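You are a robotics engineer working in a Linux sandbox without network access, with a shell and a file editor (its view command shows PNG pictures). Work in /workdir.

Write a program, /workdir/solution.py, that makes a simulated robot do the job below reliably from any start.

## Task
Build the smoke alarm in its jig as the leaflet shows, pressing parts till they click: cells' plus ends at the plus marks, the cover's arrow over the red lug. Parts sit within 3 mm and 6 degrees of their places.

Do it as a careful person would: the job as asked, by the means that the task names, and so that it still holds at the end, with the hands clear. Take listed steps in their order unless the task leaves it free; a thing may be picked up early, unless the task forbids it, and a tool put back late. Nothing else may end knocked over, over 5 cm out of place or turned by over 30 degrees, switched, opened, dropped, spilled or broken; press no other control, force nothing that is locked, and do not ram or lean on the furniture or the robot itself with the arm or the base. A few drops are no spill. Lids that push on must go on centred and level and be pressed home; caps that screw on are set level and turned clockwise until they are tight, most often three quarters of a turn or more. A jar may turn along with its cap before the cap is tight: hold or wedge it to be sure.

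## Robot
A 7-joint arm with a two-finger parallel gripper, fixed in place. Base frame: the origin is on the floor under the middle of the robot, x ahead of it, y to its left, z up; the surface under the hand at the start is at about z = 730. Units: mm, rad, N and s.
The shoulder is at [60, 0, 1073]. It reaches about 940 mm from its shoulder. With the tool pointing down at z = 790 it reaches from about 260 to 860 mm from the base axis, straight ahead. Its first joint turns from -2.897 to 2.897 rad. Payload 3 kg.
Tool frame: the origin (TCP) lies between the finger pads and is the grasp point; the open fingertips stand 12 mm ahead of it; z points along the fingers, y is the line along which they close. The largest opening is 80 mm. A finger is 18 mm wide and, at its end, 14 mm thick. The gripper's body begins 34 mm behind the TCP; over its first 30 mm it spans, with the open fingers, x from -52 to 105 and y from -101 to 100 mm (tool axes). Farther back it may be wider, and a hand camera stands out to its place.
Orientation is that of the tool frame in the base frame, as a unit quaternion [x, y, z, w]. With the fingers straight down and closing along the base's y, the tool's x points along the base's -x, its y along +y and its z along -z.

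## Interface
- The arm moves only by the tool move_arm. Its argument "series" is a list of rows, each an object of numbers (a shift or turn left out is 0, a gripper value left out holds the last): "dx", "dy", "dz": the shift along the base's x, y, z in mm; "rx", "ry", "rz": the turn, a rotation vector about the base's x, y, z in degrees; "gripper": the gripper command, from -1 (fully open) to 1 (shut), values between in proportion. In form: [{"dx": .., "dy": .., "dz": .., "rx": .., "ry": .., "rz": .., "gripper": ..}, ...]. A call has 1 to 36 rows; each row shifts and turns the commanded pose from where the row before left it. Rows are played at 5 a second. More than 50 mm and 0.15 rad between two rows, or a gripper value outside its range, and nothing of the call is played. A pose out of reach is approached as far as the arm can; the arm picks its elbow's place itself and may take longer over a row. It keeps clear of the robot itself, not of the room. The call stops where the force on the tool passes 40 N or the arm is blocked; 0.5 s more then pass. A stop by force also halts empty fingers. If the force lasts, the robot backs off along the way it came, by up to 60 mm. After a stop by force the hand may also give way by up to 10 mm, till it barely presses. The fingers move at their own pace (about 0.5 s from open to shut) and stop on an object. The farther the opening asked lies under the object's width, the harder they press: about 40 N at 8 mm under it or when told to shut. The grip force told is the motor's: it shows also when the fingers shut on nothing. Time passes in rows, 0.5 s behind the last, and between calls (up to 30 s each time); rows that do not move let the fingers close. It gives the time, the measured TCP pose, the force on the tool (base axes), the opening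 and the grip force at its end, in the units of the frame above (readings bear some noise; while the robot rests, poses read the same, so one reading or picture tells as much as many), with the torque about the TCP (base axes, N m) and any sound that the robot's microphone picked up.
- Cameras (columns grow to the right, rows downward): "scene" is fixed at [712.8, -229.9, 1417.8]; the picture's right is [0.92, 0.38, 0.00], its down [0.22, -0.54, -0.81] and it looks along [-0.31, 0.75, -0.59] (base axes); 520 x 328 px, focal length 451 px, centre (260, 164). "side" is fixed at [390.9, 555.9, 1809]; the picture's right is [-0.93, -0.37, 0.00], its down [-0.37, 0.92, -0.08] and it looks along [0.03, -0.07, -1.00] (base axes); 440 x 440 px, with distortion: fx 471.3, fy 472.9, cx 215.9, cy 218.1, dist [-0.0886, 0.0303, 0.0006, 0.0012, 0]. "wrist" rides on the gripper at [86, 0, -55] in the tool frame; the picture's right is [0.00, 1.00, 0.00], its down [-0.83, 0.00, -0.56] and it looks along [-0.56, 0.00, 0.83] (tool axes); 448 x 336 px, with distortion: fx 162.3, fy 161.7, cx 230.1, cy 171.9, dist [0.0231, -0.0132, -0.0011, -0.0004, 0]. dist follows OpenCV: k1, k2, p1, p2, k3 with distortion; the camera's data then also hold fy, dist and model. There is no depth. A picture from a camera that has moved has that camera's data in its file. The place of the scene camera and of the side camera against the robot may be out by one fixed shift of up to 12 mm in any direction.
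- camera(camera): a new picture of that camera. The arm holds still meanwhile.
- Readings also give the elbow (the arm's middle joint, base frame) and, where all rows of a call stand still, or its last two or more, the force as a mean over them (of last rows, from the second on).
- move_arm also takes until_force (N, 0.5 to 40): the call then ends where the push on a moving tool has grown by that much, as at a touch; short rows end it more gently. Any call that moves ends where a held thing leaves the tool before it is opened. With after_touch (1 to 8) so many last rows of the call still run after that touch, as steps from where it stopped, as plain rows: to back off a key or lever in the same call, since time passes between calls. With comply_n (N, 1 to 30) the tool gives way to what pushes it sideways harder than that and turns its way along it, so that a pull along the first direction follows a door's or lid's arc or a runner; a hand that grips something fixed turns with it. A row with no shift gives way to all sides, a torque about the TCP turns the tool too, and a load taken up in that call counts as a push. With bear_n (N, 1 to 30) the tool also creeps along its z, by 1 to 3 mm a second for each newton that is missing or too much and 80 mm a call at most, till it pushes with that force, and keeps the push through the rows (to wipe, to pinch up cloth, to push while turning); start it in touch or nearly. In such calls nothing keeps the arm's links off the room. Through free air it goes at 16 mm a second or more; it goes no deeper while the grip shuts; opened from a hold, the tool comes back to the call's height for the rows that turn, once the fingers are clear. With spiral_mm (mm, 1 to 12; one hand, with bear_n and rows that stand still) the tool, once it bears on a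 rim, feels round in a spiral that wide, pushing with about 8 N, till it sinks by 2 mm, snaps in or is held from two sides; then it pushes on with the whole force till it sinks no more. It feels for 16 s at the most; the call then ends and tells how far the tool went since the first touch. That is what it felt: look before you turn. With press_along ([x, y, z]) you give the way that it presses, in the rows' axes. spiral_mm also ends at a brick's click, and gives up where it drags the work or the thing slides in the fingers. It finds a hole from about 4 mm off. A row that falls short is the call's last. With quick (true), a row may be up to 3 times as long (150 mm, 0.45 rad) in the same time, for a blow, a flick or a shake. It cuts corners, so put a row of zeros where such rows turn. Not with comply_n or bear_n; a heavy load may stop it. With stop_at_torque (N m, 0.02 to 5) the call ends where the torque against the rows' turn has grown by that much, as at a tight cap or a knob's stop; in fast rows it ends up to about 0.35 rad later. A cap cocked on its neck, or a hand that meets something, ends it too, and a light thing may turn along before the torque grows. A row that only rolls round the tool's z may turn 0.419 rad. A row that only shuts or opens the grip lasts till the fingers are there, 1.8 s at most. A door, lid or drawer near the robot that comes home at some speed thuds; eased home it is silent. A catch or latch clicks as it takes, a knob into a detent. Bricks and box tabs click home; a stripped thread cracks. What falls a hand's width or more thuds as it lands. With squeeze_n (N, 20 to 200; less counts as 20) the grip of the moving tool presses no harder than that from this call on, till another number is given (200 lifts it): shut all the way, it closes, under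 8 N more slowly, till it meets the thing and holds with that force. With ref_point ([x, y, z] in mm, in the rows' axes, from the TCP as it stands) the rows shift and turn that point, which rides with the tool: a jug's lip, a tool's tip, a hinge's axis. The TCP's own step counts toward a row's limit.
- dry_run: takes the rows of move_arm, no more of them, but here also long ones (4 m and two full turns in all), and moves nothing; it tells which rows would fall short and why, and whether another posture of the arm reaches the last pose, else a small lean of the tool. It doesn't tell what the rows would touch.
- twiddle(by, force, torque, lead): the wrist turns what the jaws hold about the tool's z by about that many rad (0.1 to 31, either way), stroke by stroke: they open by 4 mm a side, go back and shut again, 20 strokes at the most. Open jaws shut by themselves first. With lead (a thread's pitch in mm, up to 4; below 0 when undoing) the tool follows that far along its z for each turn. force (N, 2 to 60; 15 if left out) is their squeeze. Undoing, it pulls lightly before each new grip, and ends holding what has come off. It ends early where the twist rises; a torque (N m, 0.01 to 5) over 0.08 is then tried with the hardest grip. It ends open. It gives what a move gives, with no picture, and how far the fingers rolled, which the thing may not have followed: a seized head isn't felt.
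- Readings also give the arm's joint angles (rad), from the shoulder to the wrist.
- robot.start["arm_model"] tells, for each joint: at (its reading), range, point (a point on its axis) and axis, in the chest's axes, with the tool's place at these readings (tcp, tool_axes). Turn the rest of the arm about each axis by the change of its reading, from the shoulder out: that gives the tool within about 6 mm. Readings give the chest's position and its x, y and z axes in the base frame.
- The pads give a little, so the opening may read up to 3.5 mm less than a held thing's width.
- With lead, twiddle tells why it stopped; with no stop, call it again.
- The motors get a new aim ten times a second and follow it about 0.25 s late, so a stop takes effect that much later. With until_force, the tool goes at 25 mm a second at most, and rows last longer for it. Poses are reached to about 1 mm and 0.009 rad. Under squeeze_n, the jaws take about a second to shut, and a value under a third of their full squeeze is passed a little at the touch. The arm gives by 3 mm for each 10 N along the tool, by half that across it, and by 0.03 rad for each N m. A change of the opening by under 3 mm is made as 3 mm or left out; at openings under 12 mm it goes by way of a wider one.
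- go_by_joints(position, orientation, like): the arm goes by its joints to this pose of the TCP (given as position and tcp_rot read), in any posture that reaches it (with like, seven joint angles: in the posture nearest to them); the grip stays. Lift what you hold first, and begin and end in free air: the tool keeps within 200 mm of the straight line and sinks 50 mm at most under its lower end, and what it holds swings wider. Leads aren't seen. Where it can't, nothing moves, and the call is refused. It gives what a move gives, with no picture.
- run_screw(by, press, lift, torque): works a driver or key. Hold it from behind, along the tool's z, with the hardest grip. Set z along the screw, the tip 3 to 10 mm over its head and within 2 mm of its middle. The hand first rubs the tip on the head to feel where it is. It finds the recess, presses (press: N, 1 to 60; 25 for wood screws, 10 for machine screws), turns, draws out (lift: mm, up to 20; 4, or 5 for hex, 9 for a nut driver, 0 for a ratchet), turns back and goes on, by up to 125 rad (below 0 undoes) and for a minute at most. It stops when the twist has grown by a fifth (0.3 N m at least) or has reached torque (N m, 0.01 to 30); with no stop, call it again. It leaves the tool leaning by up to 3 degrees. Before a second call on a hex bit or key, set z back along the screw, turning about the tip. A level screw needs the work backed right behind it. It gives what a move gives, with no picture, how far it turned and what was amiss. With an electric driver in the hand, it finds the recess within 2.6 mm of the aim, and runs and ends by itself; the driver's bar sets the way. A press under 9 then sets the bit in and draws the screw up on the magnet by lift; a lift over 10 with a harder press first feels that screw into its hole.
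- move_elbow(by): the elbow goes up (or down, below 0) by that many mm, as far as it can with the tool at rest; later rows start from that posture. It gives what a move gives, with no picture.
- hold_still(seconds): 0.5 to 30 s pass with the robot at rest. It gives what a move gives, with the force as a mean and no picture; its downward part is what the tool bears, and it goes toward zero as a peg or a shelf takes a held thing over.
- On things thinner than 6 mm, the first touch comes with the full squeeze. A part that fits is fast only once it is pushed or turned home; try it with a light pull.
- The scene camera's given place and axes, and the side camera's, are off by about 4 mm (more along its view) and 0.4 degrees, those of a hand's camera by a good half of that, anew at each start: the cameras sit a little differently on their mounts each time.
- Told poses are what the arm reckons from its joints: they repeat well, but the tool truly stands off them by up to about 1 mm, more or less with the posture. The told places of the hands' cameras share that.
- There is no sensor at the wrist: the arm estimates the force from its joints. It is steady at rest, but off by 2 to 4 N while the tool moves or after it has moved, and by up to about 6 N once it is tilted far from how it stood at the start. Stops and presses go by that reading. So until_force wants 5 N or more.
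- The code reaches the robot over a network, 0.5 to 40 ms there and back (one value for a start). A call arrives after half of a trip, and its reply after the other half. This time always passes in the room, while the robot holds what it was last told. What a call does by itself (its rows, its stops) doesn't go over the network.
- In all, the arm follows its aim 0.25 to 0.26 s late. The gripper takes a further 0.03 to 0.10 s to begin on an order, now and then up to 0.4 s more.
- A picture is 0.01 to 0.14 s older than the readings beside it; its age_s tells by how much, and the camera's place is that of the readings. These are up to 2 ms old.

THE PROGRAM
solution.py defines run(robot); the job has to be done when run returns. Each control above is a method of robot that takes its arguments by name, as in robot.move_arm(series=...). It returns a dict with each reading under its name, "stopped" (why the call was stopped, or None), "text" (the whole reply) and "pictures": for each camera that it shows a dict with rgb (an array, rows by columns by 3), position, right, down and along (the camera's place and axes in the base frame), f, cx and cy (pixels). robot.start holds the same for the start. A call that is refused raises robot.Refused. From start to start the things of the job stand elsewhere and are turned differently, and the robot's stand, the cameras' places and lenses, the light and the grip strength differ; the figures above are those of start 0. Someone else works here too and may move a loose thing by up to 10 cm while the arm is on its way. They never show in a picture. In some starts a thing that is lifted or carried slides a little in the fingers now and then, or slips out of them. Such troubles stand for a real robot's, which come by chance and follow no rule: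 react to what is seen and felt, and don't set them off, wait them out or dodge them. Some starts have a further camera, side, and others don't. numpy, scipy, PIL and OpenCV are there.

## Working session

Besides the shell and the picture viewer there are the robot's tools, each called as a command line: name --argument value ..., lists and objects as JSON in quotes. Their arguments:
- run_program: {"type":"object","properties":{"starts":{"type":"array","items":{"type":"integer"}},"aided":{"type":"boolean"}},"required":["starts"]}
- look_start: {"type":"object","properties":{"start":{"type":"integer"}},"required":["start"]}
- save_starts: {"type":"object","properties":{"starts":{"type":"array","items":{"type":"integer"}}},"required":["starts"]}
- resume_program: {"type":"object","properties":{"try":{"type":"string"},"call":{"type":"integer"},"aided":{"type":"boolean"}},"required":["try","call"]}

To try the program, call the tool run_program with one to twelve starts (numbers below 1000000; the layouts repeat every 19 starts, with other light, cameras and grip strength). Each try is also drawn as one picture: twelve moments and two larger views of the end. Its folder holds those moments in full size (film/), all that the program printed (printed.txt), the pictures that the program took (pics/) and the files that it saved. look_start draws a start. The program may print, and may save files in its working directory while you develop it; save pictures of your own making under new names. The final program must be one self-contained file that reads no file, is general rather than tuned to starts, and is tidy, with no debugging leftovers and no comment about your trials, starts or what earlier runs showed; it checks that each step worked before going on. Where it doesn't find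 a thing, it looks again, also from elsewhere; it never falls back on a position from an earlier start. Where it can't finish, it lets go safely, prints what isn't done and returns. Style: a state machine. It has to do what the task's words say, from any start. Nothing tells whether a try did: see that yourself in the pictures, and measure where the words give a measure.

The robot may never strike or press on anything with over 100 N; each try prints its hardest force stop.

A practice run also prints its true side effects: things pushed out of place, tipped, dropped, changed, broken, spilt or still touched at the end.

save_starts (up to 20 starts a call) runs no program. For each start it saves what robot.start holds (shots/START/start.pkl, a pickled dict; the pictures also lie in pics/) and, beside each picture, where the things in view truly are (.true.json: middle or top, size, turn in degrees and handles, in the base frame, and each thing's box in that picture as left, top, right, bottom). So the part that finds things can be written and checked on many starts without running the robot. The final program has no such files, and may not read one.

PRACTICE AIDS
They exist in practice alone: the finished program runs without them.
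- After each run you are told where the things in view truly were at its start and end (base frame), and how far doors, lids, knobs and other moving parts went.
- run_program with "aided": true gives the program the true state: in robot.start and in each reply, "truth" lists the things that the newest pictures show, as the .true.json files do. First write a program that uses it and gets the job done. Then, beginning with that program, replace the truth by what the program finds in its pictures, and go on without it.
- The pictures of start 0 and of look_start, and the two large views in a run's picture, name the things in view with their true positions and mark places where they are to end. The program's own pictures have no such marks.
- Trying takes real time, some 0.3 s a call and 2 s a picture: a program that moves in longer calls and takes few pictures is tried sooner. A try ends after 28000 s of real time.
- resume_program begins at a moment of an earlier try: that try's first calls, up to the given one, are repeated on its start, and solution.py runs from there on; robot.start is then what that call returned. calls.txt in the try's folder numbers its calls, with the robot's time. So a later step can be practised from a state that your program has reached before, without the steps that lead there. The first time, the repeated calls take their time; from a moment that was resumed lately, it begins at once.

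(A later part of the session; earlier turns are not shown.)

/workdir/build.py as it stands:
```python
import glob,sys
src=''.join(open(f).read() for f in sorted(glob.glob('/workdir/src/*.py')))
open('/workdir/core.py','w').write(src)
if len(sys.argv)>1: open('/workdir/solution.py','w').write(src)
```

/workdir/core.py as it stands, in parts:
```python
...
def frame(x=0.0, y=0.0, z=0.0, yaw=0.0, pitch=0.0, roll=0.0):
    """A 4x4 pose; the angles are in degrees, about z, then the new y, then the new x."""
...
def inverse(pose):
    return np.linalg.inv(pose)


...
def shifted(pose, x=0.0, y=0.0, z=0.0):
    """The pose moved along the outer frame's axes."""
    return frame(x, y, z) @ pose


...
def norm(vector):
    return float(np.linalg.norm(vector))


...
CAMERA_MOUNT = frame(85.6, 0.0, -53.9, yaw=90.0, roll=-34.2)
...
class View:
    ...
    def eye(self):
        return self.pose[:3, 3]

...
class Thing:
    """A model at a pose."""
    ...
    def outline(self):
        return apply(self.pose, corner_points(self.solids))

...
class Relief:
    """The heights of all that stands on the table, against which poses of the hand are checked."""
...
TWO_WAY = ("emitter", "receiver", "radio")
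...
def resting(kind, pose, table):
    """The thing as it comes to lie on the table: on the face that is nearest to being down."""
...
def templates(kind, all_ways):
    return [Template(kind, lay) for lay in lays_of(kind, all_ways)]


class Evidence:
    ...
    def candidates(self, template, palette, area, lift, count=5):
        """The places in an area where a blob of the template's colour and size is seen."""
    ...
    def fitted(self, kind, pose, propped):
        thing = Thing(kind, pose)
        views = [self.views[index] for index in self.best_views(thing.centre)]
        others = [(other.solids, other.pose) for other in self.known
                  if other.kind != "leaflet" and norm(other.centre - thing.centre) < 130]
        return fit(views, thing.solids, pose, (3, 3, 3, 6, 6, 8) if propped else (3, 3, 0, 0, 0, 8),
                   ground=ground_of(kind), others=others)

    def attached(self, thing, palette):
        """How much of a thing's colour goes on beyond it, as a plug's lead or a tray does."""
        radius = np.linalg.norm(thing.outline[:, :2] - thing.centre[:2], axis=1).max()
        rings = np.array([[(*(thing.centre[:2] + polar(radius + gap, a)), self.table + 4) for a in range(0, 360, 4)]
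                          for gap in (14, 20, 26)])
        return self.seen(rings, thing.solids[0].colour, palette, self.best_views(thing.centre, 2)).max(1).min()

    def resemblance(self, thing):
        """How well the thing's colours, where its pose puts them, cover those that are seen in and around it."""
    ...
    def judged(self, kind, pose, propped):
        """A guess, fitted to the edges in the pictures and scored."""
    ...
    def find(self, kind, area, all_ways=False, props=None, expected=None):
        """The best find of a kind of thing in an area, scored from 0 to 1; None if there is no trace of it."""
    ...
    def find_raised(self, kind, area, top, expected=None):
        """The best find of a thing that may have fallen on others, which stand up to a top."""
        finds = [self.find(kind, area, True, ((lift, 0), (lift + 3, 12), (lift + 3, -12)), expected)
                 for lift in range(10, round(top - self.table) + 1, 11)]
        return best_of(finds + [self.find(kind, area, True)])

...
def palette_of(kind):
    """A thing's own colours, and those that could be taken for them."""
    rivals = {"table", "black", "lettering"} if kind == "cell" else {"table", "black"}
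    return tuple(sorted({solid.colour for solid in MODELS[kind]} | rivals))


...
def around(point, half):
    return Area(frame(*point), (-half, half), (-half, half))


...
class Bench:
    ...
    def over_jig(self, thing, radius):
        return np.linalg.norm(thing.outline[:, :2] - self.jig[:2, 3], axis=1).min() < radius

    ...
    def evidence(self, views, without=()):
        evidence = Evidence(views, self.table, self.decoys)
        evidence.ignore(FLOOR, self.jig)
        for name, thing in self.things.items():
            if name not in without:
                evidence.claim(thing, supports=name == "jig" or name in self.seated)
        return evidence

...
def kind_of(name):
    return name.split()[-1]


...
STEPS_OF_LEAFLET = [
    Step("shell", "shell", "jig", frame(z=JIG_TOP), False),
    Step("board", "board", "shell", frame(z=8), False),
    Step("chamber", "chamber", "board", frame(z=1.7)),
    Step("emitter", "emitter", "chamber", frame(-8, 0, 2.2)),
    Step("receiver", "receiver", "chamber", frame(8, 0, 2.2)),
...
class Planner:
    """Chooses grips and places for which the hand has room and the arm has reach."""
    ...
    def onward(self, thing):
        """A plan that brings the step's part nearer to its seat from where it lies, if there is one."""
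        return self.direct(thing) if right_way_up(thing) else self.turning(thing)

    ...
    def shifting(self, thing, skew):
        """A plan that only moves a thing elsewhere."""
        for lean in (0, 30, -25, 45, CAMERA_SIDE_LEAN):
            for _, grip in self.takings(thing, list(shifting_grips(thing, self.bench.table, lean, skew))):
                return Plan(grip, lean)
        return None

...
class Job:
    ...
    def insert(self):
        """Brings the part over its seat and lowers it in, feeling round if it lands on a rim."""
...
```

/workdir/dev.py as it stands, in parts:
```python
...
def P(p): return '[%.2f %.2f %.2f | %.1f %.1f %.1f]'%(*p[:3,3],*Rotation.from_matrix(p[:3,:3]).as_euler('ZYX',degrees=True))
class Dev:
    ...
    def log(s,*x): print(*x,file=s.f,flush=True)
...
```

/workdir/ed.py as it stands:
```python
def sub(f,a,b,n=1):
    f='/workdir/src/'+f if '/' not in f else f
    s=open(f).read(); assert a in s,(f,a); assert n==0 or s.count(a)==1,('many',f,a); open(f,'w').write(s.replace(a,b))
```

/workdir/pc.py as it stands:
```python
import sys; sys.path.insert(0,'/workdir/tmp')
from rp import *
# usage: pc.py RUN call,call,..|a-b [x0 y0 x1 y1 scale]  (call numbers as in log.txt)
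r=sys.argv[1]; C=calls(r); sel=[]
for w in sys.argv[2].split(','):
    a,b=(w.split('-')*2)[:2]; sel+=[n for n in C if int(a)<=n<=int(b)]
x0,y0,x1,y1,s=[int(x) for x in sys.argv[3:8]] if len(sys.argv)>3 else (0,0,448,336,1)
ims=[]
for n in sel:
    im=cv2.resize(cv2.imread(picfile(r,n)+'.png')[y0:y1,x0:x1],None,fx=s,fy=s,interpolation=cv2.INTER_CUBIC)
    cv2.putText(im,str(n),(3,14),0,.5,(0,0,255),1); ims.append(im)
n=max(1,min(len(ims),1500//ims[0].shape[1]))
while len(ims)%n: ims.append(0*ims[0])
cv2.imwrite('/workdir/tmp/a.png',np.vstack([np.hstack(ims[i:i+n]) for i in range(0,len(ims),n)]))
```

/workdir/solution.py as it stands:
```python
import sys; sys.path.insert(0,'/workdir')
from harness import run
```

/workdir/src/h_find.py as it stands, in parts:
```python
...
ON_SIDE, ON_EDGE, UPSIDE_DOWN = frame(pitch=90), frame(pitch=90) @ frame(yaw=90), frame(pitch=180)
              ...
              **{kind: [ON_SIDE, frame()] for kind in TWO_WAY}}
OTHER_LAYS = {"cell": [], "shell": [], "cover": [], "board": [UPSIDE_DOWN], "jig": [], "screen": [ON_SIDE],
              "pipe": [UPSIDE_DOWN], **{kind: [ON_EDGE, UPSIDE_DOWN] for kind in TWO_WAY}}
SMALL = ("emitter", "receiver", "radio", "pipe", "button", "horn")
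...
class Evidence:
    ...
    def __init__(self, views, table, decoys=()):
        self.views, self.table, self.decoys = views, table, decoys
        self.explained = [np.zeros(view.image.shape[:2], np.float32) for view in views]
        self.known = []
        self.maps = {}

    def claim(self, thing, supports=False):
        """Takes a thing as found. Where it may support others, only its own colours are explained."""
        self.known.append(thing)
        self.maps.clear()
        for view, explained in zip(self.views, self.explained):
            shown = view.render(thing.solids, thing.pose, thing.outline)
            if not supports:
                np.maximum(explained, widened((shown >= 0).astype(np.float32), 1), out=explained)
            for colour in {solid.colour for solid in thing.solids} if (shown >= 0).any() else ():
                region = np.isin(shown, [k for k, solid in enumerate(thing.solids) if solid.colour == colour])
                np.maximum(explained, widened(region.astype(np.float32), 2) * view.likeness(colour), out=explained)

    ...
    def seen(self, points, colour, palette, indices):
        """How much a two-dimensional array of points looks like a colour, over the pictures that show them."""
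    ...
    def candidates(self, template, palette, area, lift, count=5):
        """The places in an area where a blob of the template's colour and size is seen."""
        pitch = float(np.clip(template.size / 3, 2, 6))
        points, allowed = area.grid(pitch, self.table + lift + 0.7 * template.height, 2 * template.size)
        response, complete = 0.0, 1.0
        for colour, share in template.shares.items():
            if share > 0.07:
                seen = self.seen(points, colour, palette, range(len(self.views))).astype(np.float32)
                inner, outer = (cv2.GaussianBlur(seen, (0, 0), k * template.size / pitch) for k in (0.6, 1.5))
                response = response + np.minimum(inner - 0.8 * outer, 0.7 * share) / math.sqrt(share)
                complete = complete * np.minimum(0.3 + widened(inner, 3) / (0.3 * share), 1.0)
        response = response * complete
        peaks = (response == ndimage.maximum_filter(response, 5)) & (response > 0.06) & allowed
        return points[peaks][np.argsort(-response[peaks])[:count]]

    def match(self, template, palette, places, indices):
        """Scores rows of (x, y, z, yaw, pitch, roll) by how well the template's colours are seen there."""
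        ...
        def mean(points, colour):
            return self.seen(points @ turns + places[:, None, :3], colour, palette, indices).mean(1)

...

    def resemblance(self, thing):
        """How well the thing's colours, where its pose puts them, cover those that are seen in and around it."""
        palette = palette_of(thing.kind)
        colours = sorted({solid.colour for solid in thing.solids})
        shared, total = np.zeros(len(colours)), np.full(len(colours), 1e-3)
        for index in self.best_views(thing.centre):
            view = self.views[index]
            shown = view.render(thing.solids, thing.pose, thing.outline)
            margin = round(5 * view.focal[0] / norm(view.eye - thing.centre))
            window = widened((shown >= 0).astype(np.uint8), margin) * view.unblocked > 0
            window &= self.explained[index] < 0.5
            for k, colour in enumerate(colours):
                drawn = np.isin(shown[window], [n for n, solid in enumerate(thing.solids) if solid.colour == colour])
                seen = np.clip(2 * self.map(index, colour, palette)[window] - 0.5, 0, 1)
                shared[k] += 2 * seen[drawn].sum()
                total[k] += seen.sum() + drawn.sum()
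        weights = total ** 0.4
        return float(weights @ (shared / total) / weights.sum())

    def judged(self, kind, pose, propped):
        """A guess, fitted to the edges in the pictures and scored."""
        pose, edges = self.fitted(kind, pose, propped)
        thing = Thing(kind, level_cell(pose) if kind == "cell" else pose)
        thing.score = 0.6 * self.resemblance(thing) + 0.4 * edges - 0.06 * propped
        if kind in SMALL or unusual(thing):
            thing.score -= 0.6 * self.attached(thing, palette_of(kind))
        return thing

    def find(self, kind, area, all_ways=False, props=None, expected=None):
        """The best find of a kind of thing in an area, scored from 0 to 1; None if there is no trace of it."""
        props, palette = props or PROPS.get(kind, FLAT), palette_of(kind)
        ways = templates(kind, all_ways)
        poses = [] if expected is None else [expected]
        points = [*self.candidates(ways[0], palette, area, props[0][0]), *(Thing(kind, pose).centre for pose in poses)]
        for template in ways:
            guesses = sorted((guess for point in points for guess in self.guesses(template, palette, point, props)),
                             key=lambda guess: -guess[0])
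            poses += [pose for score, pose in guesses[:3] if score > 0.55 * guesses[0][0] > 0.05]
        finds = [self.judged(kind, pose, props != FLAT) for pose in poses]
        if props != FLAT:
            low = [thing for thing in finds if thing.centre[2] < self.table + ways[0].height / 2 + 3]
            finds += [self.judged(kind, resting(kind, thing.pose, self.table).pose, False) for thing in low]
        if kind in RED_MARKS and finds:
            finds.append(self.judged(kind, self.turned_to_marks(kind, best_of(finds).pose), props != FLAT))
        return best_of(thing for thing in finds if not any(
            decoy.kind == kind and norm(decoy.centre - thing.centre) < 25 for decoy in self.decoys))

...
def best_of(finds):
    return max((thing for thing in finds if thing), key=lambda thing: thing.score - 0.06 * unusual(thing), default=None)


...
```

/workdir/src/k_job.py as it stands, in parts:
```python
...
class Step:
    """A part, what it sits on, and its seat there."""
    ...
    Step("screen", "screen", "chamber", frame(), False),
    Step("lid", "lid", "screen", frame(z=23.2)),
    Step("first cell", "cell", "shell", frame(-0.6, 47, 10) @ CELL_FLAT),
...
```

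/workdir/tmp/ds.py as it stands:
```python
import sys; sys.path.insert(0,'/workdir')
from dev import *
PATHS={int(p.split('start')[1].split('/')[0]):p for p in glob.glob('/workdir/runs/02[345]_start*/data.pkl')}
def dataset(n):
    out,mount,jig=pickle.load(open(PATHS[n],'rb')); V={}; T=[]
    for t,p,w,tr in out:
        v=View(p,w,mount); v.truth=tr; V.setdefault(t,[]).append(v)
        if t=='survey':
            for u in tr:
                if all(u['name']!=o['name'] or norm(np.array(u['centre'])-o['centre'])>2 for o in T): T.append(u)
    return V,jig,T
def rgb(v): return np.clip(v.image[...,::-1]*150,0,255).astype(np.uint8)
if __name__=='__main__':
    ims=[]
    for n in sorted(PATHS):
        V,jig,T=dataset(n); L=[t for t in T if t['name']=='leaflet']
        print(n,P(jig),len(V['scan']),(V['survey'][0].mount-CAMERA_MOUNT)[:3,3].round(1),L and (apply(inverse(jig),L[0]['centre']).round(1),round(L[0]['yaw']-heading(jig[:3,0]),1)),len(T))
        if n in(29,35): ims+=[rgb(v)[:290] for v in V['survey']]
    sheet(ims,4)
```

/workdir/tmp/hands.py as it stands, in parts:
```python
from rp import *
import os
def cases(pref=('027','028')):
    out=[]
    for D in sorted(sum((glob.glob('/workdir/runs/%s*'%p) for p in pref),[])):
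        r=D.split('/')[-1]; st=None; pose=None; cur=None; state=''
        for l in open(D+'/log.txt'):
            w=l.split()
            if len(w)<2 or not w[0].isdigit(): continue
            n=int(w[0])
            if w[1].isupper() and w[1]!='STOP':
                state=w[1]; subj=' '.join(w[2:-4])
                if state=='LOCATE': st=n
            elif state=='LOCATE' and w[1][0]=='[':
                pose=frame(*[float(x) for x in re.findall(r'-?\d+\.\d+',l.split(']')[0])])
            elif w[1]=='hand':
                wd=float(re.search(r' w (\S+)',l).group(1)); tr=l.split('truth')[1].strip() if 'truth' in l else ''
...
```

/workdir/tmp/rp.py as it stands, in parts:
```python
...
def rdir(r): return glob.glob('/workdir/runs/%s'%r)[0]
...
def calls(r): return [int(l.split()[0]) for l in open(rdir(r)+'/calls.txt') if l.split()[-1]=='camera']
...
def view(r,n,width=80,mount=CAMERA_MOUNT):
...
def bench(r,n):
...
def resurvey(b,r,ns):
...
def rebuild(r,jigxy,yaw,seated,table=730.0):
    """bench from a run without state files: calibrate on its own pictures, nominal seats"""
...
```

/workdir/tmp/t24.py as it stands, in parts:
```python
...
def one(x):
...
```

```bash
cd /workdir && cp tmp/solution_038.py solution.py; python3 sm.py 039; grep -h "refit screen\|verify screen\|refit chamber" runs/03[569]_*/log.txt | grep screen | cut -c1-120 | head -70
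```

```text
== 039_start87
   shell 68 survey@19 hand@53 0.78 [2.5, -0.2, -1.0, -0.7, -0.2, -2.1]
   chamber 637 survey@102 STOP@138 stopped in row 6: the held thing left the tool; the commanded <<chamber: it slipped out of the fingers>> recover@138 search@141 score@206 0.60 <<chamber: what the fingers hold does not come loose>> recover@221 survey@224  ['chamber'] search@240 <<chamber: it is nowhere to be seen>> recover@300 survey@303 score@323 0.60 <<chamber: what the fingers hold does not come loose>> recover@338 survey@341 search@361 <<chamber: it is nowhere to be seen>> recover@421 survey@424 score@444 0.57 <<chamber: what the fingers hold does not come loose>> recover@454 survey@457 search@477 score@541 0.53 hops9 press@619
   emitter 729 park@654 park@681 heard pop
   receiver 862 park@746 STOP@747 stopped in row 4: the held thing left the tool; the commanded <<receiver: it slipped out of the fingers>> recover@747 search@750 park@776 park@803 press@848
   pipe 939 park@882
   radio 1074 park@957 STOP@958 stopped in row 6: the held thing left the tool; the commanded <<radio: it slipped out of the fingers>> recover@958 search@961 park@985 park@1011 press@1056
   second cell 1286 score@1250 0.63
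   cover 1345 survey@1286
   cap 1453 hops1 press@1436
== 039_start90
   shell 71 survey@19 hand@53 0.81 [2.3, -0.2, -0.9, -0.5, -0.1, -1.9]
   chamber 192 survey@109 park@143
   emitter 303 park@208 park@232 survey@244
   receiver 391 park@322 park@349
   pipe 462 park@410 STOP@455 stopped in row 2: F passed its limit
   radio 544 park@478 press@523
   cover 804 hops1
   cap 903 park@858 hand@886 0.96 [0.1, 0.1, 3.5, -0.2, 0.2, 0.0]
547    refit screen 0.67 [0.18 -0.07 0.00 | 75.0 0.0 0.0] 
547    verify screen 0.79 [0.28 0.80 1.59 | 76.0 -2.1 0.4] truth d[ 0.6 -1.1 -2.2] yaw -179.0 tilt 0 z[750.0, 777.0]
588    refit screen 0.67 [-0.15 -0.80 0.00 | 75.0 0.0 0.0] 
701    refit screen 0.56 [0.49 -0.90 0.00 | 75.0 0.0 0.0] 
701    verify screen 0.80 [0.44 -0.75 2.20 | 75.0 -1.0 0.3] truth d[ 0.6 -0.7 -2.4] yaw -84.0 tilt 0 z[750.0, 777.0]
740    refit screen 0.68 [0.02 -1.42 0.00 | 75.0 0.0 0.0] 
607    refit screen 0.54 [0.24 0.96 0.00 | 30.0 0.0 0.0] 
607    verify screen 0.86 [0.43 1.01 2.75 | 30.0 -0.7 0.9] truth d[ 0.9  0.4 -1.5] yaw 6.0 tilt 0 z[750.0, 777.0]
647    refit screen 0.00 [0.24 0.96 0.00 | 30.0 0.0 0.0] 
763    refit screen 0.63 [-0.61 0.38 0.00 | 60.0 0.0 0.0] 
763    verify screen 0.74 [-0.63 1.09 1.50 | 60.0 -1.7 1.1] truth d[-0.6  0.6 -1.1] yaw 121.0 tilt 0 z[750.0, 777.0]
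804    refit screen 0.52 [-1.20 -0.60 0.00 | 60.0 0.0 0.0] 
791    refit screen 0.60 [-0.01 0.65 0.00 | 135.0 0.0 0.0] 
791    verify screen 0.76 [0.14 0.97 2.21 | 135.0 -0.9 -1.1] truth d[-0.3 -0.9 -1.8] yaw 24.0 tilt 0 z[750.0, 777.0]
828    refit screen 0.76 [-0.05 -0.32 0.00 | 135.0 0.0 0.0] 
597    refit screen 0.47 [-1.79 -1.16 0.00 | 90.0 0.0 0.0] 
597    verify screen 0.80 [-1.76 -1.28 2.85 | 90.0 -0.7 -0.3] truth d[ 1.5 -0.6 -2.7] yaw 105.0 tilt 0 z[750.0, 777.0]
637    refit screen 0.80 [-1.84 -1.77 0.00 | 90.0 0.0 0.0] 
673    refit screen 0.62 [-0.26 -0.56 0.00 | 105.0 0.0 0.0] 
673    verify screen 0.81 [-0.64 -0.36 2.07 | 105.0 -1.1 0.1] truth d[ 0.9 -0.7 -2.4] yaw 130.0 tilt 0 z[750.0, 777.0]
712    refit screen 0.60 [0.10 -1.40 0.00 | 105.0 0.0 0.0] 
569    refit screen 0.66 [1.06 0.60 0.00 | 90.0 0.0 0.0] 
569    verify screen 0.82 [1.06 1.25 1.59 | 92.8 -1.7 -0.1] truth d[-0.3 -0.9 -1.6] yaw -105.0 tilt 0 z[750.0, 777.0]
633    refit screen 0.35 [1.75 1.19 0.00 | 90.0 0.0 0.0] 
689    refit screen 0.51 [1.14 -0.07 -0.00 | 90.0 0.0 0.0] 
689    verify screen 0.77 [1.03 -0.24 3.20 | 90.0 0.1 0.1] truth d[-0.  -0.3 -3.3] yaw -119.0 tilt 0 z[750.0, 777.0]
727    refit screen 0.15 [1.57 -0.10 -0.00 | 90.0 0.0 0.0] 
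822    refit screen 0.54 [-0.58 0.57 0.00 | 90.0 0.0 0.0] 
822    verify screen 0.81 [-0.29 0.74 2.51 | 90.0 -1.1 -0.2] truth d[-0.2  0.5 -3.1] yaw 58.0 tilt 0 z[750.0, 777.0]
860    refit screen 0.51 [-0.45 -0.28 0.00 | 90.0 0.0 0.0] 
619    refit screen 0.62 [0.38 0.70 0.00 | 90.0 0.0 0.0] 
619    verify screen 0.85 [0.38 1.40 2.03 | 90.2 -2.0 0.1] truth d[-0.3 -0.8 -2.5] yaw -74.0 tilt 0 z[750.0, 777.0]
677    refit screen 0.63 [-0.10 0.88 0.00 | 90.0 0.0 0.0] 
573    refit screen 0.54 [1.07 -0.43 0.00 | 45.0 0.0 0.0] 
573    verify screen 0.77 [1.01 -0.45 2.72 | 45.0 -0.4 0.5] truth d[ 0.7  0.2 -2.4] yaw -143.0 tilt 0 z[750.0, 777.0]
639    refit screen 0.74 [1.13 -1.27 0.00 | 45.0 0.0 0.0] 
648    refit screen 0.58 [0.35 -1.03 0.00 | 90.0 0.0 0.0] 
648    verify screen 0.84 [-0.10 -1.20 2.58 | 90.0 -0.3 0.1] truth d[ 0.4  1.1 -2.2] yaw -11.0 tilt 0 z[750.0, 777.0]
689    refit screen 0.52 [0.54 -1.68 0.00 | 90.0 0.0 0.0] 
658    refit screen 0.48 [-0.80 -0.38 0.00 | 60.0 0.0 0.0] 
658    verify screen 0.79 [-0.64 -0.59 3.20 | 61.4 -0.7 -0.5] truth d[ 0.5 -0.2 -3.1] yaw 172.0 tilt 0 z[750.0, 777.0]
697    refit screen 0.00 [-0.80 -0.38 0.00 | 60.0 0.0 0.0] 
633    refit screen 0.40 [-0.98 1.24 0.00 | 75.0 0.0 0.0] 
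633    verify screen 0.77 [-1.15 0.96 2.96 | 74.8 -0.2 -0.4] truth d[-0.9 -0.8 -3.2] yaw -104.0 tilt 0 z[750.0, 777.0]
673    refit screen 0.19 [0.70 0.26 0.00 | 75.0 0.0 0.0] 
654    refit screen 0.58 [-0.72 -0.14 0.00 | 75.0 0.0 0.0] 
654    verify screen 0.85 [-0.76 0.09 2.45 | 75.0 -1.3 -0.0] truth d[ 0.4 -0.7 -2.6] yaw -103.0 tilt 0 z[750.0, 777.0]
694    refit screen 0.71 [-1.53 -0.43 0.00 | 75.0 0.0 0.0] 
656    refit screen 0.62 [1.46 0.57 0.00 | 60.0 0.0 0.0] 
656    verify screen 0.76 [1.33 1.05 2.31 | 60.0 -1.1 1.0] truth d[-1.3  0.3 -2. ] yaw -140.0 tilt 0 z[750.0, 777.0]
698    refit screen 0.70 [2.38 1.13 0.00 | 60.0 0.0 0.0] 
662    refit screen 0.54 [0.06 -0.01 0.00 | 75.0 0.0 0.0] 
662    verify screen 0.80 [-0.14 -0.06 2.92 | 75.0 -0.8 -0.1] truth d[-0.7  0.4 -2.9] yaw -88.0 tilt 0 z[750.0, 777.0]
702    refit screen 0.34 [0.15 -0.12 0.00 | 75.0 0.0 0.0] 
636    refit screen 0.61 [-0.14 -1.09 0.00 | 75.0 0.0 0.0] 
636    verify screen 0.85 [-0.02 -0.59 1.88 | 77.8 -1.5 0.1] truth d[-1.4  1.5 -1.7] yaw 113.0 tilt 0 z[750.0, 777.0]
674    refit screen 0.00 [-0.14 -1.09 0.00 | 75.0 0.0 0.0] 
616    refit screen 0.56 [-0.03 0.24 0.00 | 75.0 0.0 0.0] 
616    verify screen 0.83 [-0.34 0.44 2.34 | 75.0 -1.2 0.8] truth d[ 0.2 -1.4 -3.6] yaw 98.0 tilt 0 z[750.0, 777.0]
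673    refit screen 0.51 [0.15 0.51 0.00 | 75.0 0.0 0.0] 
640    refit screen 0.50 [1.12 0.89 0.00 | 75.0 0.0 0.0] 
640    verify screen 0.78 [1.22 0.58 3.21 | 75.3 0.2 -0.0] truth d[-0.8 -1.4 -3.7] yaw -112.0 tilt 0 z[750.0, 777.0]
674    refit screen 0.59 [0.66 1.65 0.00 | 75.0 0.0 0.0] 
1153    refit screen 0.49 [0.85 0.01 0.00 | 90.0 0.0 0.0] 
1153    verify screen 0.77 [1.38 -0.53 2.56 | 90.0 0.1 -0.6] truth d[ 0.5  0.4 -3.2] yaw -125.0 tilt 0 z[750.0, 777.0]
1194    refit screen 0.54 [0.35 -0.92 0.00 | 90.0 0.0 0.0] 
622    refit screen 0.59 [-0.37 -1.01 0.00 | 90.0 0.0 0.0] 
622    verify screen 0.82 [-0.41 -0.62 2.21 | 90.0 -1.3 0.1] truth d[-0.1  0.3 -2.4] yaw -77.0 tilt 0 z[750.0, 777.0]
663    refit screen 0.68 [-1.83 -1.78 0.00 | 90.0 0.0 0.0] 
```

```bash
cd /workdir && export OMP_NUM_THREADS=1; awk '$1>=120 && $1<=660' runs/039_start87/log.txt | cut -c1-140 | grep -v "refit\|CHOOSE\|feel True" ; cat > tmp/t43.py <<'E'
from rp import *
r='038_start87'; b,offs=rebuild(r,(480,495),-45,9)
def show(t): return t and (P(t.pose),round(t.score,2))
s0=b.things['screen'].pose; V=[view(r,n,40,b.mount) for n in (681,683,685)]
st=STEPS_OF_LEAFLET[9]
for d in ((0,0),(2,0),(0,2),(-2,0),(0,-2)):
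    b.things.pop('lid',None)
    b.things['screen']=Thing('screen',shifted(s0,*d))
    ev=b.evidence(V); f=ev.find_raised('lid',around(np.array([479.5,495.7,780]),30),b.work_top); b.things['lid']=f
    p=Planner(b,st,('lid',)); print(d,show(f),p.onward(f) is not None,p.shifting(f,0) is not None)
E
cd tmp; python3 t43.py
```

```text
122    [180.65 654.39 730.70 | -40.6 0.0 0.0] 0.76 truth d[ 0.3 -0.4 -0.3] yaw -41.0 tilt 0 z[730.0, 740.0]
122    lean None w 39.3
122 PICK chamber t182 p42 q3 -0.0
130    moved False 0.81 truth d[ 0.3 -0.4 -0.3] yaw -41.0 tilt 0 z[730.0, 740.0]
131    feel False z 744.4 dz -24.4 F [0. 0. 1.]
136    hand 0.69 [-0.3  0.2 -0.6] [ 0.  -0.3  0.5] w 38.5 [0.69] truth d[ 0.7 -0.3 -0.9] yaw -41.0 tilt 0 z[730.0, 741.0]
137 INSERT chamber t199 p44 q3 0.4
138     STOP stopped in row 6: the held thing left the tool; the commanded pose is now the measured one [0.0, -0.2, 1.6] w 0.0
138 >> chamber: it slipped out of the fingers
138 RECOVER chamber t201 p44 q3 0.4
141 SEARCH chamber t204 p44 q3 0.5
202 LOCATE chamber t309 p74 q3 0.4
206    [190.28 528.72 739.95 | 170.3 0.0 180.0] 0.60 truth d[47.7 95.3  2.7] yaw -61.0 tilt 0 z[733.0, 744.0]
206    lean -33.0 w 39.1
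206 PICK chamber t320 p76 q3 0.2
214    moved False 0.86 truth d[47.7 95.3  2.7] yaw -61.0 tilt 0 z[733.0, 744.0]
215    feel False z 746.0 dz -22.8 F [ 0. -0.  4.]
220    hand 0.11 [0.  1.4 0. ] [0. 0. 0.] w 36.7 [0.11] truth d[46.8 94.2  2.7] yaw -61.0 tilt 0 z[733.0, 744.0]
221 >> chamber: what the fingers hold does not come loose
221 RECOVER chamber t338 p78 q3 0.3
224 SURVEY chamber t342 p78 q3 0.3
240     missing ['chamber']
240 LOCATE chamber t360 p86 q3 0.3
240 SEARCH chamber t360 p86 q3 0.3
300 >> chamber: it is nowhere to be seen
300 RECOVER chamber t477 p116 q3 0.2
303 SURVEY chamber t481 p116 q3 0.2
319    chamber 0.50 missing []
319 LOCATE chamber t499 p124 q3 0.5
323    [179.49 543.55 739.95 | 143.8 0.0 180.0] 0.60 truth d[58.5 80.4  2.7] yaw -61.0 tilt 0 z[733.0, 744.0]
323    lean 0 w 39.3
323 PICK chamber t517 p126 q3 0.1
331    moved False 0.87 truth d[58.5 80.4  2.7] yaw -61.0 tilt 0 z[733.0, 744.0]
332    feel False z 744.5 dz -24.3 F [1. 0. 3.]
337    hand 0.10 [0.  1.4 0. ] [0. 0. 0.] w 38.9 [0.1] truth d[59.4 81.6  2.7] yaw -61.0 tilt 0 z[733.0, 744.0]
338 >> chamber: what the fingers hold does not come loose
338 RECOVER chamber t533 p128 q3 0.4
341 SURVEY chamber t536 p128 q3 0.5
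357    second cell 0.59 chamber 0.31 missing []
357 LOCATE chamber t554 p136 q3 0.6
361 LOCATE chamber t573 p138 q3 0.1
361 SEARCH chamber t573 p138 q3 0.1
421 >> chamber: it is nowhere to be seen
421 RECOVER chamber t678 p168 q3 -0.1
424 SURVEY chamber t682 p168 q3 -0.1
440    chamber 0.51 missing []
440 LOCATE chamber t700 p176 q3 0.4
444    [179.39 543.23 739.95 | 111.5 0.0 180.0] 0.57 truth d[58.6 80.8  2.7] yaw -61.0 tilt 0 z[733.0, 744.0]
444    lean 30 w 39.3
444 PICK chamber t716 p178 q3 0.1
448    feel False z 749.3 dz -19.5 F [3. 0. 2.]
453    hand 0.06 [0. 0. 0.] [0. 0. 0.] w 37.7 [0.06] truth d[58.7 80.8  2.7] yaw -61.0 tilt 0 z[733.0, 744.0]
454 >> chamber: what the fingers hold does not come loose
454 RECOVER chamber t728 p179 q3 0.3
457 SURVEY chamber t731 p179 q3 0.3
473    chamber 0.31 missing []
473 LOCATE chamber t749 p187 q3 0.3
477 LOCATE chamber t767 p189 q3 -0.1
477 SEARCH chamber t767 p189 q3 -0.1
537 LOCATE chamber t873 p219 q3 -0.3
541    [236.64 625.53 730.70 | -61.6 0.0 0.0] 0.53 truth d[ 1.4 -1.5  2.7] yaw -61.0 tilt 0 z[733.0, 744.0]
541    lean None w 39.3
541 PICK chamber t884 p221 q3 0.4
548    feel False z 745.8 dz -23.0 F [ 1. -1.  3.]
553    hand 0.50 [-0.6  0.6 -1.6] [ 0.1 -0.8 -0.7] w 38.6 [0.5] truth d[ 1.2 -2.7  1.1] yaw -60.0 tilt 0 z[733.0, 744.0]
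554 INSERT chamber t896 p222 q3 0.3
556    hand 0.65 [0. 0. 0.] [0. 0. 0.] w 38.6 [0.57 0.65] truth d[ 2.4 -1.6  1.4] yaw -44.0 tilt 1 z[769.0, 780.0]
616    pushed 21 dz -0.2
619 PRESS chamber t962 p223 q3 0.4
630     heard snap F [-3.8, -6.2, 24.8]
631    pushed 38 dz -1.9
632 VERIFY chamber t977 p223 q3 0.3
637    verify chamber 0.76 [-0.17 0.00 1.04 | -0.6 0.3 -0.1] truth d[ 0.  -0.2 -1.1] yaw -45.0 tilt 0 z[750.0, 760.0]
637 >> chamber: seated
637 LOCATE emitter t983 p225 q3 -0.1
641    [614.31 286.74 734.67 | 72.2 90.0 0.0] 0.80 truth d[-0.1  0.5 -0.7] yaw -108.0 tilt 90 z[730.0, 738.0]
641    lean 0 w 11.6
641 PICK emitter t990 p227 q3 0.2
647    moved False 0.77 truth d[-0.1  0.5 -0.7] yaw -108.0 tilt 90 z[730.0, 738.0]
648    feel False z 744.6 dz -27.2 F [2. 0. 3.]
653    hand 0.88 [-0.3  0.  -0.6] [ 0.  -0.2  0.4] w 10.8 [0.88] truth d[-0.2  0.2 -1.3] yaw 166.0 tilt 90 z[730.0, 738.0]
654 PARK emitter t1002 p229 q3 0.2
656    hand 0.84 [0. 0. 0.] [0. 0. 0.] w 10.8 [0.83 0.84] truth d[ 1.  -0.4 -1.5] yaw -57.0 tilt 90 z[756.0, 764.0]
657    feel False z 747.9 dz -24.0 F [2. 0. 1.]
calib 2 0.81 [480.53 494.80 730.00 | -44.9 0.0 0.0]
(0, 0) ('[479.50 495.87 774.41 | 3.2 0.9 0.7]', 0.68) True True
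(2, 0) ('[479.53 495.79 774.39 | -1.4 1.1 1.2]', 0.67) True True
(0, 2) ('[480.17 496.50 760.69 | 4.0 -9.7 8.7]', 0.62) False False
(-2, 0) ('[478.69 495.89 747.09 | 2.0 10.2 -2.1]', 0.77) False False
(0, -2) ('[477.67 496.26 744.09 | 1.2 12.4 -0.3]', 0.61) False False
```

```bash
cd /workdir && export OMP_NUM_THREADS=1; cat > tmp/t44.py <<'E'
from rp import *
r='039_start87'; b,S=bench(r,202); b.things.pop('chamber',None)
C=[c for c in calls(r) if 141<c<=202]; true=np.array([238,624,738.])
def show(t): return t and (P(t.pose),round(t.score,2))
for k in range(0,len(C),3):
    V=[view(r,n,40,b.mount) for n in C[k:k+3]]
    if min(norm(v.eye[:2]-true[:2]) for v in V)>170: continue
    ev=b.evidence(V); area=around(true,120)
    print(C[k:k+3],'cands',ev.candidates(templates('chamber',True)[0],palette_of('chamber'),area,0)[:,:2].round(0).tolist())
    print('   find',show(ev.find('chamber',area,True)))
    g=ev.judged('chamber',frame(238,624,733.5,-61),False); print('   true',show(g),round(ev.resemblance(g),2),round(ev.fitted('chamber',g.pose,False)[1],2))
for ns in ((204,206),(321,323),(539,541)):
    ev=b.evidence([view(r,n,40,b.mount) for n in ns]); p=true if ns[0]>500 else np.array([185,535,735.])
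    f=ev.find('chamber',around(p,30),True); print(ns,show(f),round(ev.resemblance(f),2),round(ev.attached(f,palette_of('chamber')),2))
E
cd tmp; python3 t44.py; cd ..; python3 pc.py 039_start87 204,539,541 0 0 448 260 1
```

```text
[144, 146, 148] cands [[223.0, 621.0], [181.0, 543.0]]
   find ('[180.41 543.47 739.95 | 118.9 0.0 180.0]', np.float64(0.63))
   true ('[236.76 623.45 733.50 | -60.3 0.0 0.0]', 0.74) 0.79 0.66
[150, 152, 154] cands [[223.0, 621.0], [187.0, 531.0]]
   find ('[190.90 530.22 739.95 | 177.8 0.0 180.0]', np.float64(0.53))
   true ('[237.52 623.53 733.50 | -61.1 0.0 0.0]', 0.72) 0.75 0.69
[156, 158, 160] cands [[223.0, 615.0], [193.0, 537.0]]
   find ('[192.44 532.78 739.95 | -45.4 0.0 180.0]', np.float64(0.63))
   true ('[236.91 623.19 733.50 | -60.6 0.0 0.0]', 0.69) 0.75 0.59
[162, 164, 166] cands [[223.0, 615.0]]
   find ('[204.25 609.73 730.70 | -11.9 0.0 0.0]', 0.29)
   true ('[236.08 623.66 733.50 | -60.9 0.0 0.0]', 0.73) 0.78 0.65
(204, 206) ('[189.95 528.40 739.95 | 172.3 0.0 180.0]', np.float64(0.61)) 0.86 0.0
(321, 323) ('[181.44 540.87 739.95 | -6.6 0.0 180.0]', np.float64(0.57)) 0.82 0.0
(539, 541) ('[213.31 623.24 730.70 | 172.8 0.0 0.0]', 0.29) 0.42 0.93
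```

View /workdir/tmp/a.png

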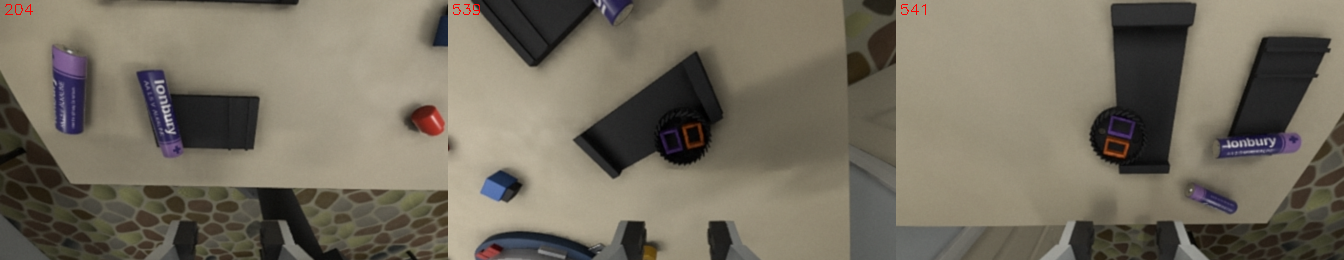

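```bash
cd /workdir && export OMP_NUM_THREADS=1; python3 - <<'E'
from ed import sub
sub('k_job.py','Step("lid", "lid", "screen", frame(z=23.2))','Step("lid", "lid", "chamber", frame(z=23.2))')
sub('h_find.py','''OTHER_LAYS = {"cell": [], "shell": [], "cover": [], "board": [UPSIDE_DOWN], "jig": [], "screen": [ON_SIDE],
              "pipe": [UPSIDE_DOWN], **{kind: [ON_EDGE, UPSIDE_DOWN] for kind in TWO_WAY}}''',
'''OTHER_LAYS = {"board": [UPSIDE_DOWN], "screen": [ON_SIDE], "pipe": [UPSIDE_DOWN],
              **{kind: [] for kind in ("jig", "shell", "chamber", "cell", "cover")},
              **{kind: [ON_EDGE, UPSIDE_DOWN] for kind in TWO_WAY}}''')
sub('h_find.py','''        """The places in an area where a blob of the template's colour and size is seen."""''',
'''        """The places in an area where a blob of the template's colours and size is seen.
        Black counts for little, as the trays are black too."""''')
sub('h_find.py','''                response = response + np.minimum(inner - 0.8 * outer, 0.7 * share) / math.sqrt(share)
''','''                weight = (0.3 if colour == "black" else 1.0) / math.sqrt(share)
                response = response + weight * np.minimum(inner - 0.8 * outer, 0.7 * share)
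''')
sub('h_find.py','''        self.known = []
''','''        self.known, self.supports = [], []
''')
sub('h_find.py','''        self.known.append(thing)
''','''        self.known.append(thing)
        if supports:
            self.supports.append(thing)
''')
sub('h_find.py','''    def resemblance(self, thing):''','''    def buried(self, thing):
        """The share of a thing's outline that would lie deep inside the work."""
        if not self.supports:
            return 0.0
        heights = Relief([other.patch for other in self.supports], self.table).heights(thing.outline, 0)
        return float((thing.outline[:, 2] < heights - 10).mean())

    def resemblance(self, thing):''')
sub('h_find.py','''0.4 * edges - 0.06 * propped
''','''0.4 * edges - 0.06 * propped - 0.6 * self.buried(thing)
''')
sub('h_find.py','''            finds += [self.judged(kind, resting(kind, thing.pose, self.table).pose, False) for thing in low]
''','''            finds += [self.judged(kind, resting(kind, thing.pose, self.table).pose, False) for thing in low]
        elif all_ways and finds and best_of(finds).score < 0.72:
            finds.append(self.judged(kind, best_of(finds).pose, True))
''')
E
python3 build.py; cd tmp; python3 t43.py; python3 t44.py; cat > t45.py <<'E'
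from rp import *
import os
# every LOCATE of a handled part: does the free fit win, and is it right?
for r in sys.argv[1:]:
    L=open(rdir(r)+'/log.txt').read().split('\n'); C=calls(r)
    for i,l in enumerate(L[:-1]):
        m=re.match(r'(\d+) LOCATE (.*) t\d+',l); m2=re.match(r'(\d+)    \[(.*)\] (\d\.\d+) truth d\[(.*)\] yaw (\S+) tilt (\S+)',L[i+1])
        if not(m and m2): continue
        n,name=int(m[1]),m[2]; b,S=bench(r,n)
        if name not in S['handled'] or name not in b.things or float(m2[3])>0.74: continue
        ns=[c for c in C if n<c<=int(m2[1])]; th=b.things[name]
        if b.over_jig(th,84): continue
        ev=b.evidence([view(r,c,40,b.mount) for c in ns],[name]); f=ev.find(kind_of(name),around(th.centre,30),True,expected=th.pose)
        print(r[4:],n,name,'old',m2[2],m2[3],'d',m2[4],'tilt',m2[6],'| new',P(f.pose),'%.2f'%f.score,flush=True)
E
python3 t45.py $(cd ../runs; ls -d 036_* 039_*) | cut -c1-175
```

```text
calib 2 0.81 [480.53 494.80 730.00 | -44.9 0.0 0.0]
(0, 0) ('[479.50 495.87 774.41 | 3.2 0.9 0.7]', 0.68) True True
(2, 0) ('[479.53 495.79 774.39 | -1.4 1.1 1.2]', 0.67) True True
(0, 2) ('[478.02 496.73 777.93 | -7.8 8.6 6.3]', 0.61) True True
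(-2, 0) ('[479.52 495.69 774.43 | 1.5 0.4 1.4]', 0.67) True True
(0, -2) ('[478.29 496.59 777.29 | -7.0 8.1 6.8]', 0.59) True True
[144, 146, 148] cands [[229.0, 621.0]]
   find ('[236.93 623.22 733.83 | -60.6 -0.8 1.0]', 0.68)
   true ('[236.76 623.45 733.50 | -60.3 0.0 0.0]', 0.74) 0.79 0.66
[150, 152, 154] cands [[229.0, 621.0]]
   find ('[236.86 623.24 734.65 | -61.9 -0.4 -3.9]', 0.67)
   true ('[237.52 623.53 733.50 | -61.1 0.0 0.0]', 0.72) 0.75 0.69
[156, 158, 160] cands [[229.0, 615.0]]
   find ('[237.40 623.46 735.76 | -60.5 -1.7 -1.4]', 0.68)
   true ('[236.91 623.19 733.50 | -60.6 0.0 0.0]', 0.69) 0.75 0.59
[162, 164, 166] cands [[229.0, 615.0]]
   find ('[234.01 623.66 730.70 | -101.4 0.0 0.0]', 0.47)
   true ('[236.08 623.66 733.50 | -60.9 0.0 0.0]', 0.73) 0.78 0.65
start70 669 first cell old 214.01 531.30 740.66 | -129.3 89.9 0.0 0.74 d -0.   0.7 -0.7 tilt 22 | new [214.01 531.30 740.66 | -129.3 89.9 0.0] 0.74
start73 764 second cell old 32.77 574.59 736.52 | 168.2 90.0 0.0 0.74 d  0.2 -0.6  0.5 tilt 0 | new [32.77 574.59 736.52 | 168.2 90.0 0.0] 0.74
start75 719 first cell old 314.45 445.12 736.82 | -149.0 90.0 -0.0 0.72 d -0.5 -1.1  0.2 tilt 0 | new [314.45 445.12 736.82 | -149.0 90.0 -0.0] 0.72
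start77 732 first cell old 288.72 383.26 736.62 | 67.0 90.0 0.0 0.73 d -0.7  0.7  0.4 tilt 126 | new [288.72 383.26 736.62 | 67.0 90.0 0.0] 0.73
start83 899 cap old 733.09 196.87 731.30 | 79.4 -0.0 -0.0 0.71 d -1.1 -0.9  3.7 tilt 10 | new [734.57 195.06 736.77 | 84.8 5.8 -8.5] 0.91
start83 931 cap old 735.72 198.75 731.30 | -0.6 0.0 0.0 0.66 d -2.7 -3.7  3.7 tilt 10 | new [734.90 194.45 736.93 | -5.9 -7.9 -5.5] 0.88
start87 202 chamber old 190.28 528.72 739.95 | 170.3 0.0 180.0 0.60 d 47.7 95.3  2.7 tilt 0 | new [190.40 528.67 739.95 | 179.0 0.0 -180.0] 0.60
start87 319 chamber old 179.49 543.55 739.95 | 143.8 0.0 180.0 0.60 d 58.5 80.4  2.7 tilt 0 | new [179.49 543.55 739.95 | 143.8 0.0 180.0] 0.60
start87 440 chamber old 179.39 543.23 739.95 | 111.5 0.0 180.0 0.57 d 58.6 80.8  2.7 tilt 0 | new [179.39 543.23 739.95 | 111.5 0.0 180.0] 0.57
start87 537 chamber old 236.64 625.53 730.70 | -61.6 0.0 0.0 0.53 d  1.4 -1.5  2.7 tilt 0 | new [236.99 623.33 735.04 | -60.4 0.2 -4.6] 0.65
start87 757 receiver old 540.14 600.39 734.67 | -133.9 90.0 0.0 0.73 d  0.3  0.3 -0.7 tilt 90 | new [540.14 600.39 734.67 | -133.9 90.0 0.0] 0.73Traceback (most recent call last):
  File "/workdir/tmp/t44.py", line 14, in <module>
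    f=ev.find('chamber',around(p,30),True); print(ns,show(f),round(ev.resemblance(f),2),round(ev.attached(f,palette_of('chamber')),2))
                                                                   ~~~~~~~~~~~~~~^^^
  File "/workdir/core.py", line 1196, in resemblance
    palette = palette_of(thing.kind)
                         ^^^^^^^^^^
AttributeError: 'NoneType' object has no attribute 'kind'
```

```bash
cd /workdir && export OMP_NUM_THREADS=1; cat tmp/t24.py; nproc; cd tmp; (time timeout 560 python3 t24.py) 2>&1 | cut -c1-160 | tail -30
```

```text
# survey regression: datasets 02[345] with truth, and first surveys of whole runs against the first close look
from hands import *
import ds
from multiprocessing import Pool
from dev import TN
def one(x):
    if isinstance(x,int):
        V,jig,T=ds.dataset(x); b=Bench(R()); b.things={'jig':Thing('jig',jig)}; core.survey_views=lambda b:V['survey']; survey(b)
        ref={k:[np.array(u['centre']) for u in T if u['name']==TN[kind_of(k)]] for k in LARGEST_FIRST}
    else:
        n=min(int(f.split('/st')[-1][:-4]) for f in glob.glob(rdir(x)+'/st*.pkl')); b,S=bench(x,n)
        resurvey(b,x,[c for c in calls(x) if c>n][:8]); ref={}
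        for c in cases((x,)):
            if c['name'] not in ref: ref[c['name']]=[Thing(kind_of(c['name']),c['pose']).centre]
        ref['first cell']=ref['second cell']=ref.get('first cell',[])+ref.get('second cell',[]) if 'second cell' in ref else []
    s=str(x)
    for k in LARGEST_FIRST:
        t=b.things.get(k)
        if t is None: s+=' | %s NONE'%k; continue
        d=min([norm((t.centre-c)[:2]) for c in ref.get(k,[])],default=0)
        if d>9 or t.score<.47: s+=' | %s %.2f d%.0f'%(k,t.score,d)
    return s
if __name__=='__main__':
    X=sys.argv[1:] or sorted(ds.PATHS)+[d.split('/')[-1] for d in sorted(glob.glob('/workdir/runs/02[78]*'))]
    with Pool(2) as p:
        for s in p.imap(one,X):
            if '|' in s: print(s,flush=True)
1
22 | chamber 0.45 d2
027_start40 | shell 0.83 d67
027_start41 | chamber 0.68 d68
027_start42 | chamber 0.51 d82 | screen 0.37 d0 | horn NONE | first cell NONE | second cell NONE
028_start43 | emitter 0.81 d58
028_start44 | chamber 0.64 d96

real	2m28.995s
user	4m45.833s
sys	0m1.316s
```

```bash
cd /workdir && export OMP_NUM_THREADS=1; cp tmp/solution_038.py core.py; cd tmp; timeout 560 python3 - <<'E'
import t24
for x in (22,'027_start41','027_start42','028_start44'): print(t24.one(x),flush=True)
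E
cd ..; python3 build.py
```

```text
22 | chamber 0.45 d2
027_start41 | chamber 0.68 d68
027_start42 | chamber 0.51 d82 | screen 0.37 d0 | horn NONE | first cell 0.34 d0 | second cell NONE
028_start44 | chamber 0.64 d96
```

```bash
cd /workdir && export OMP_NUM_THREADS=1; head -12 runs/027_start42/log.txt | cut -c1-200; ls runs/027_start42/st*.pkl | head -30 | tr '\n' ' '; cd tmp; python3 - <<'E'
from rp import *
x='027_start42'; n=min(int(f.split('/st')[-1][:-4]) for f in glob.glob(rdir(x)+'/st*.pkl')); print(n,[c for c in calls(x) if c>n][:8], calls(x)[:14])
b,S=bench(x,n); print(P(b.jig),P(inverse(CAMERA_MOUNT)@b.mount))
V=resurvey(b,x,[c for c in calls(x) if c>n][:8]); print({k:round(t.score,2) for k,t in b.things.items()})
ims=[np.clip(v.image[:260]*160,0,255).astype(np.uint8)[...,::-1] for v in V[:3]]
cv2.imwrite('/workdir/tmp/a.png',np.hstack(ims))
E
```

```text
0 PREPARE shell t0 p0 q3 0.0
18    feel True z 752.3 dz 752.3 F [-3. -2.  4.]
19 SURVEY shell t28 p8 q3 0.3
36    board 0.56 first cell 0.49 second cell 0.34 missing []
36 LOCATE shell t51 p16 q3 -0.3
43    [376.26 744.92 730.10 | -37.7 0.0 0.0] 0.93 truth d[-3.3 -3.9  0.4] yaw -38.0 tilt 0 z[730.0, 746.0]
43 CHOOSE shell t74 p19 q3 0.5
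43    lean None w 3.0
43 PICK shell t74 p19 q3 0.5
52    feel False z 749.6 dz 749.6 F [-2.  0.  2.]
55    hand 0.58 [-1.   1.  -0.3] [-0.  -0.6  0. ] w 3.2 truth d[-1.7 -5.3  0.2] yaw -39.0 tilt 0 z[730.0, 746.0]
56 INSERT shell t91 p21 q3 -0.1
runs/027_start42/st112.pkl runs/027_start42/st129.pkl runs/027_start42/st143.pkl runs/027_start42/st160.pkl runs/027_start42/st178.pkl runs/027_start42/st19.pkl runs/027_start42/st195.pkl runs/027_start42/st211.pkl runs/027_start42/st228.pkl runs/027_start42/st252.pkl runs/027_start42/st269.pkl runs/027_start42/st36.pkl runs/027_start42/st73.pkl 19 [21, 23, 25, 27, 30, 32, 34, 36] [2, 4, 6, 8, 10, 12, 14, 16, 21, 23, 25, 27, 30, 32]
[480.95 495.00 730.10 | 135.1 0.0 0.0] [2.66 -1.30 -7.54 | 0.1 -0.1 0.1]
{'jig': 1.0, 'leaflet': np.float64(0.25), 'cover': 0.79, 'shell': 0.88, 'board': 0.55, 'cap': 0.52, 'chamber': 0.51, 'lid': 0.97, 'radio': np.float64(0.72), 'emitter': np.float64(0.76), 'receiver': np.float64(0.7), 'pipe': np.float64(0.91), 'button': np.float64(0.83), 'screen': 0.37}
```

View /workdir/tmp/a.png

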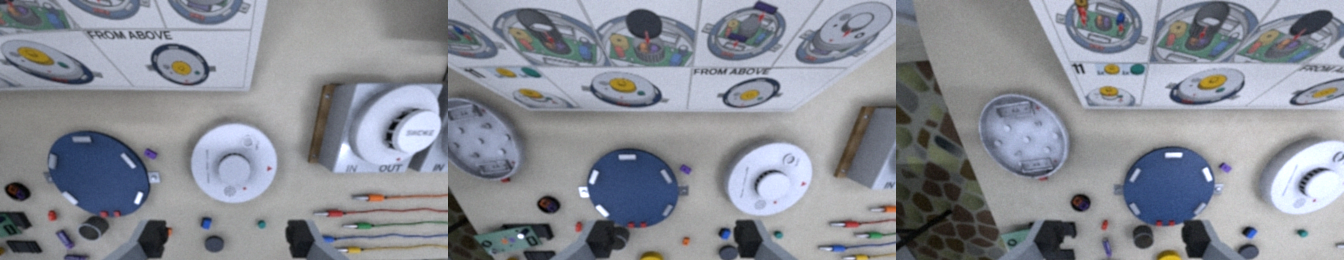

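```bash
cd /workdir && python3 build.py && cat > solution.py <<'E'
import sys; sys.path.insert(0,'/workdir')
from harness import run
E
```

```text
(no output)
```

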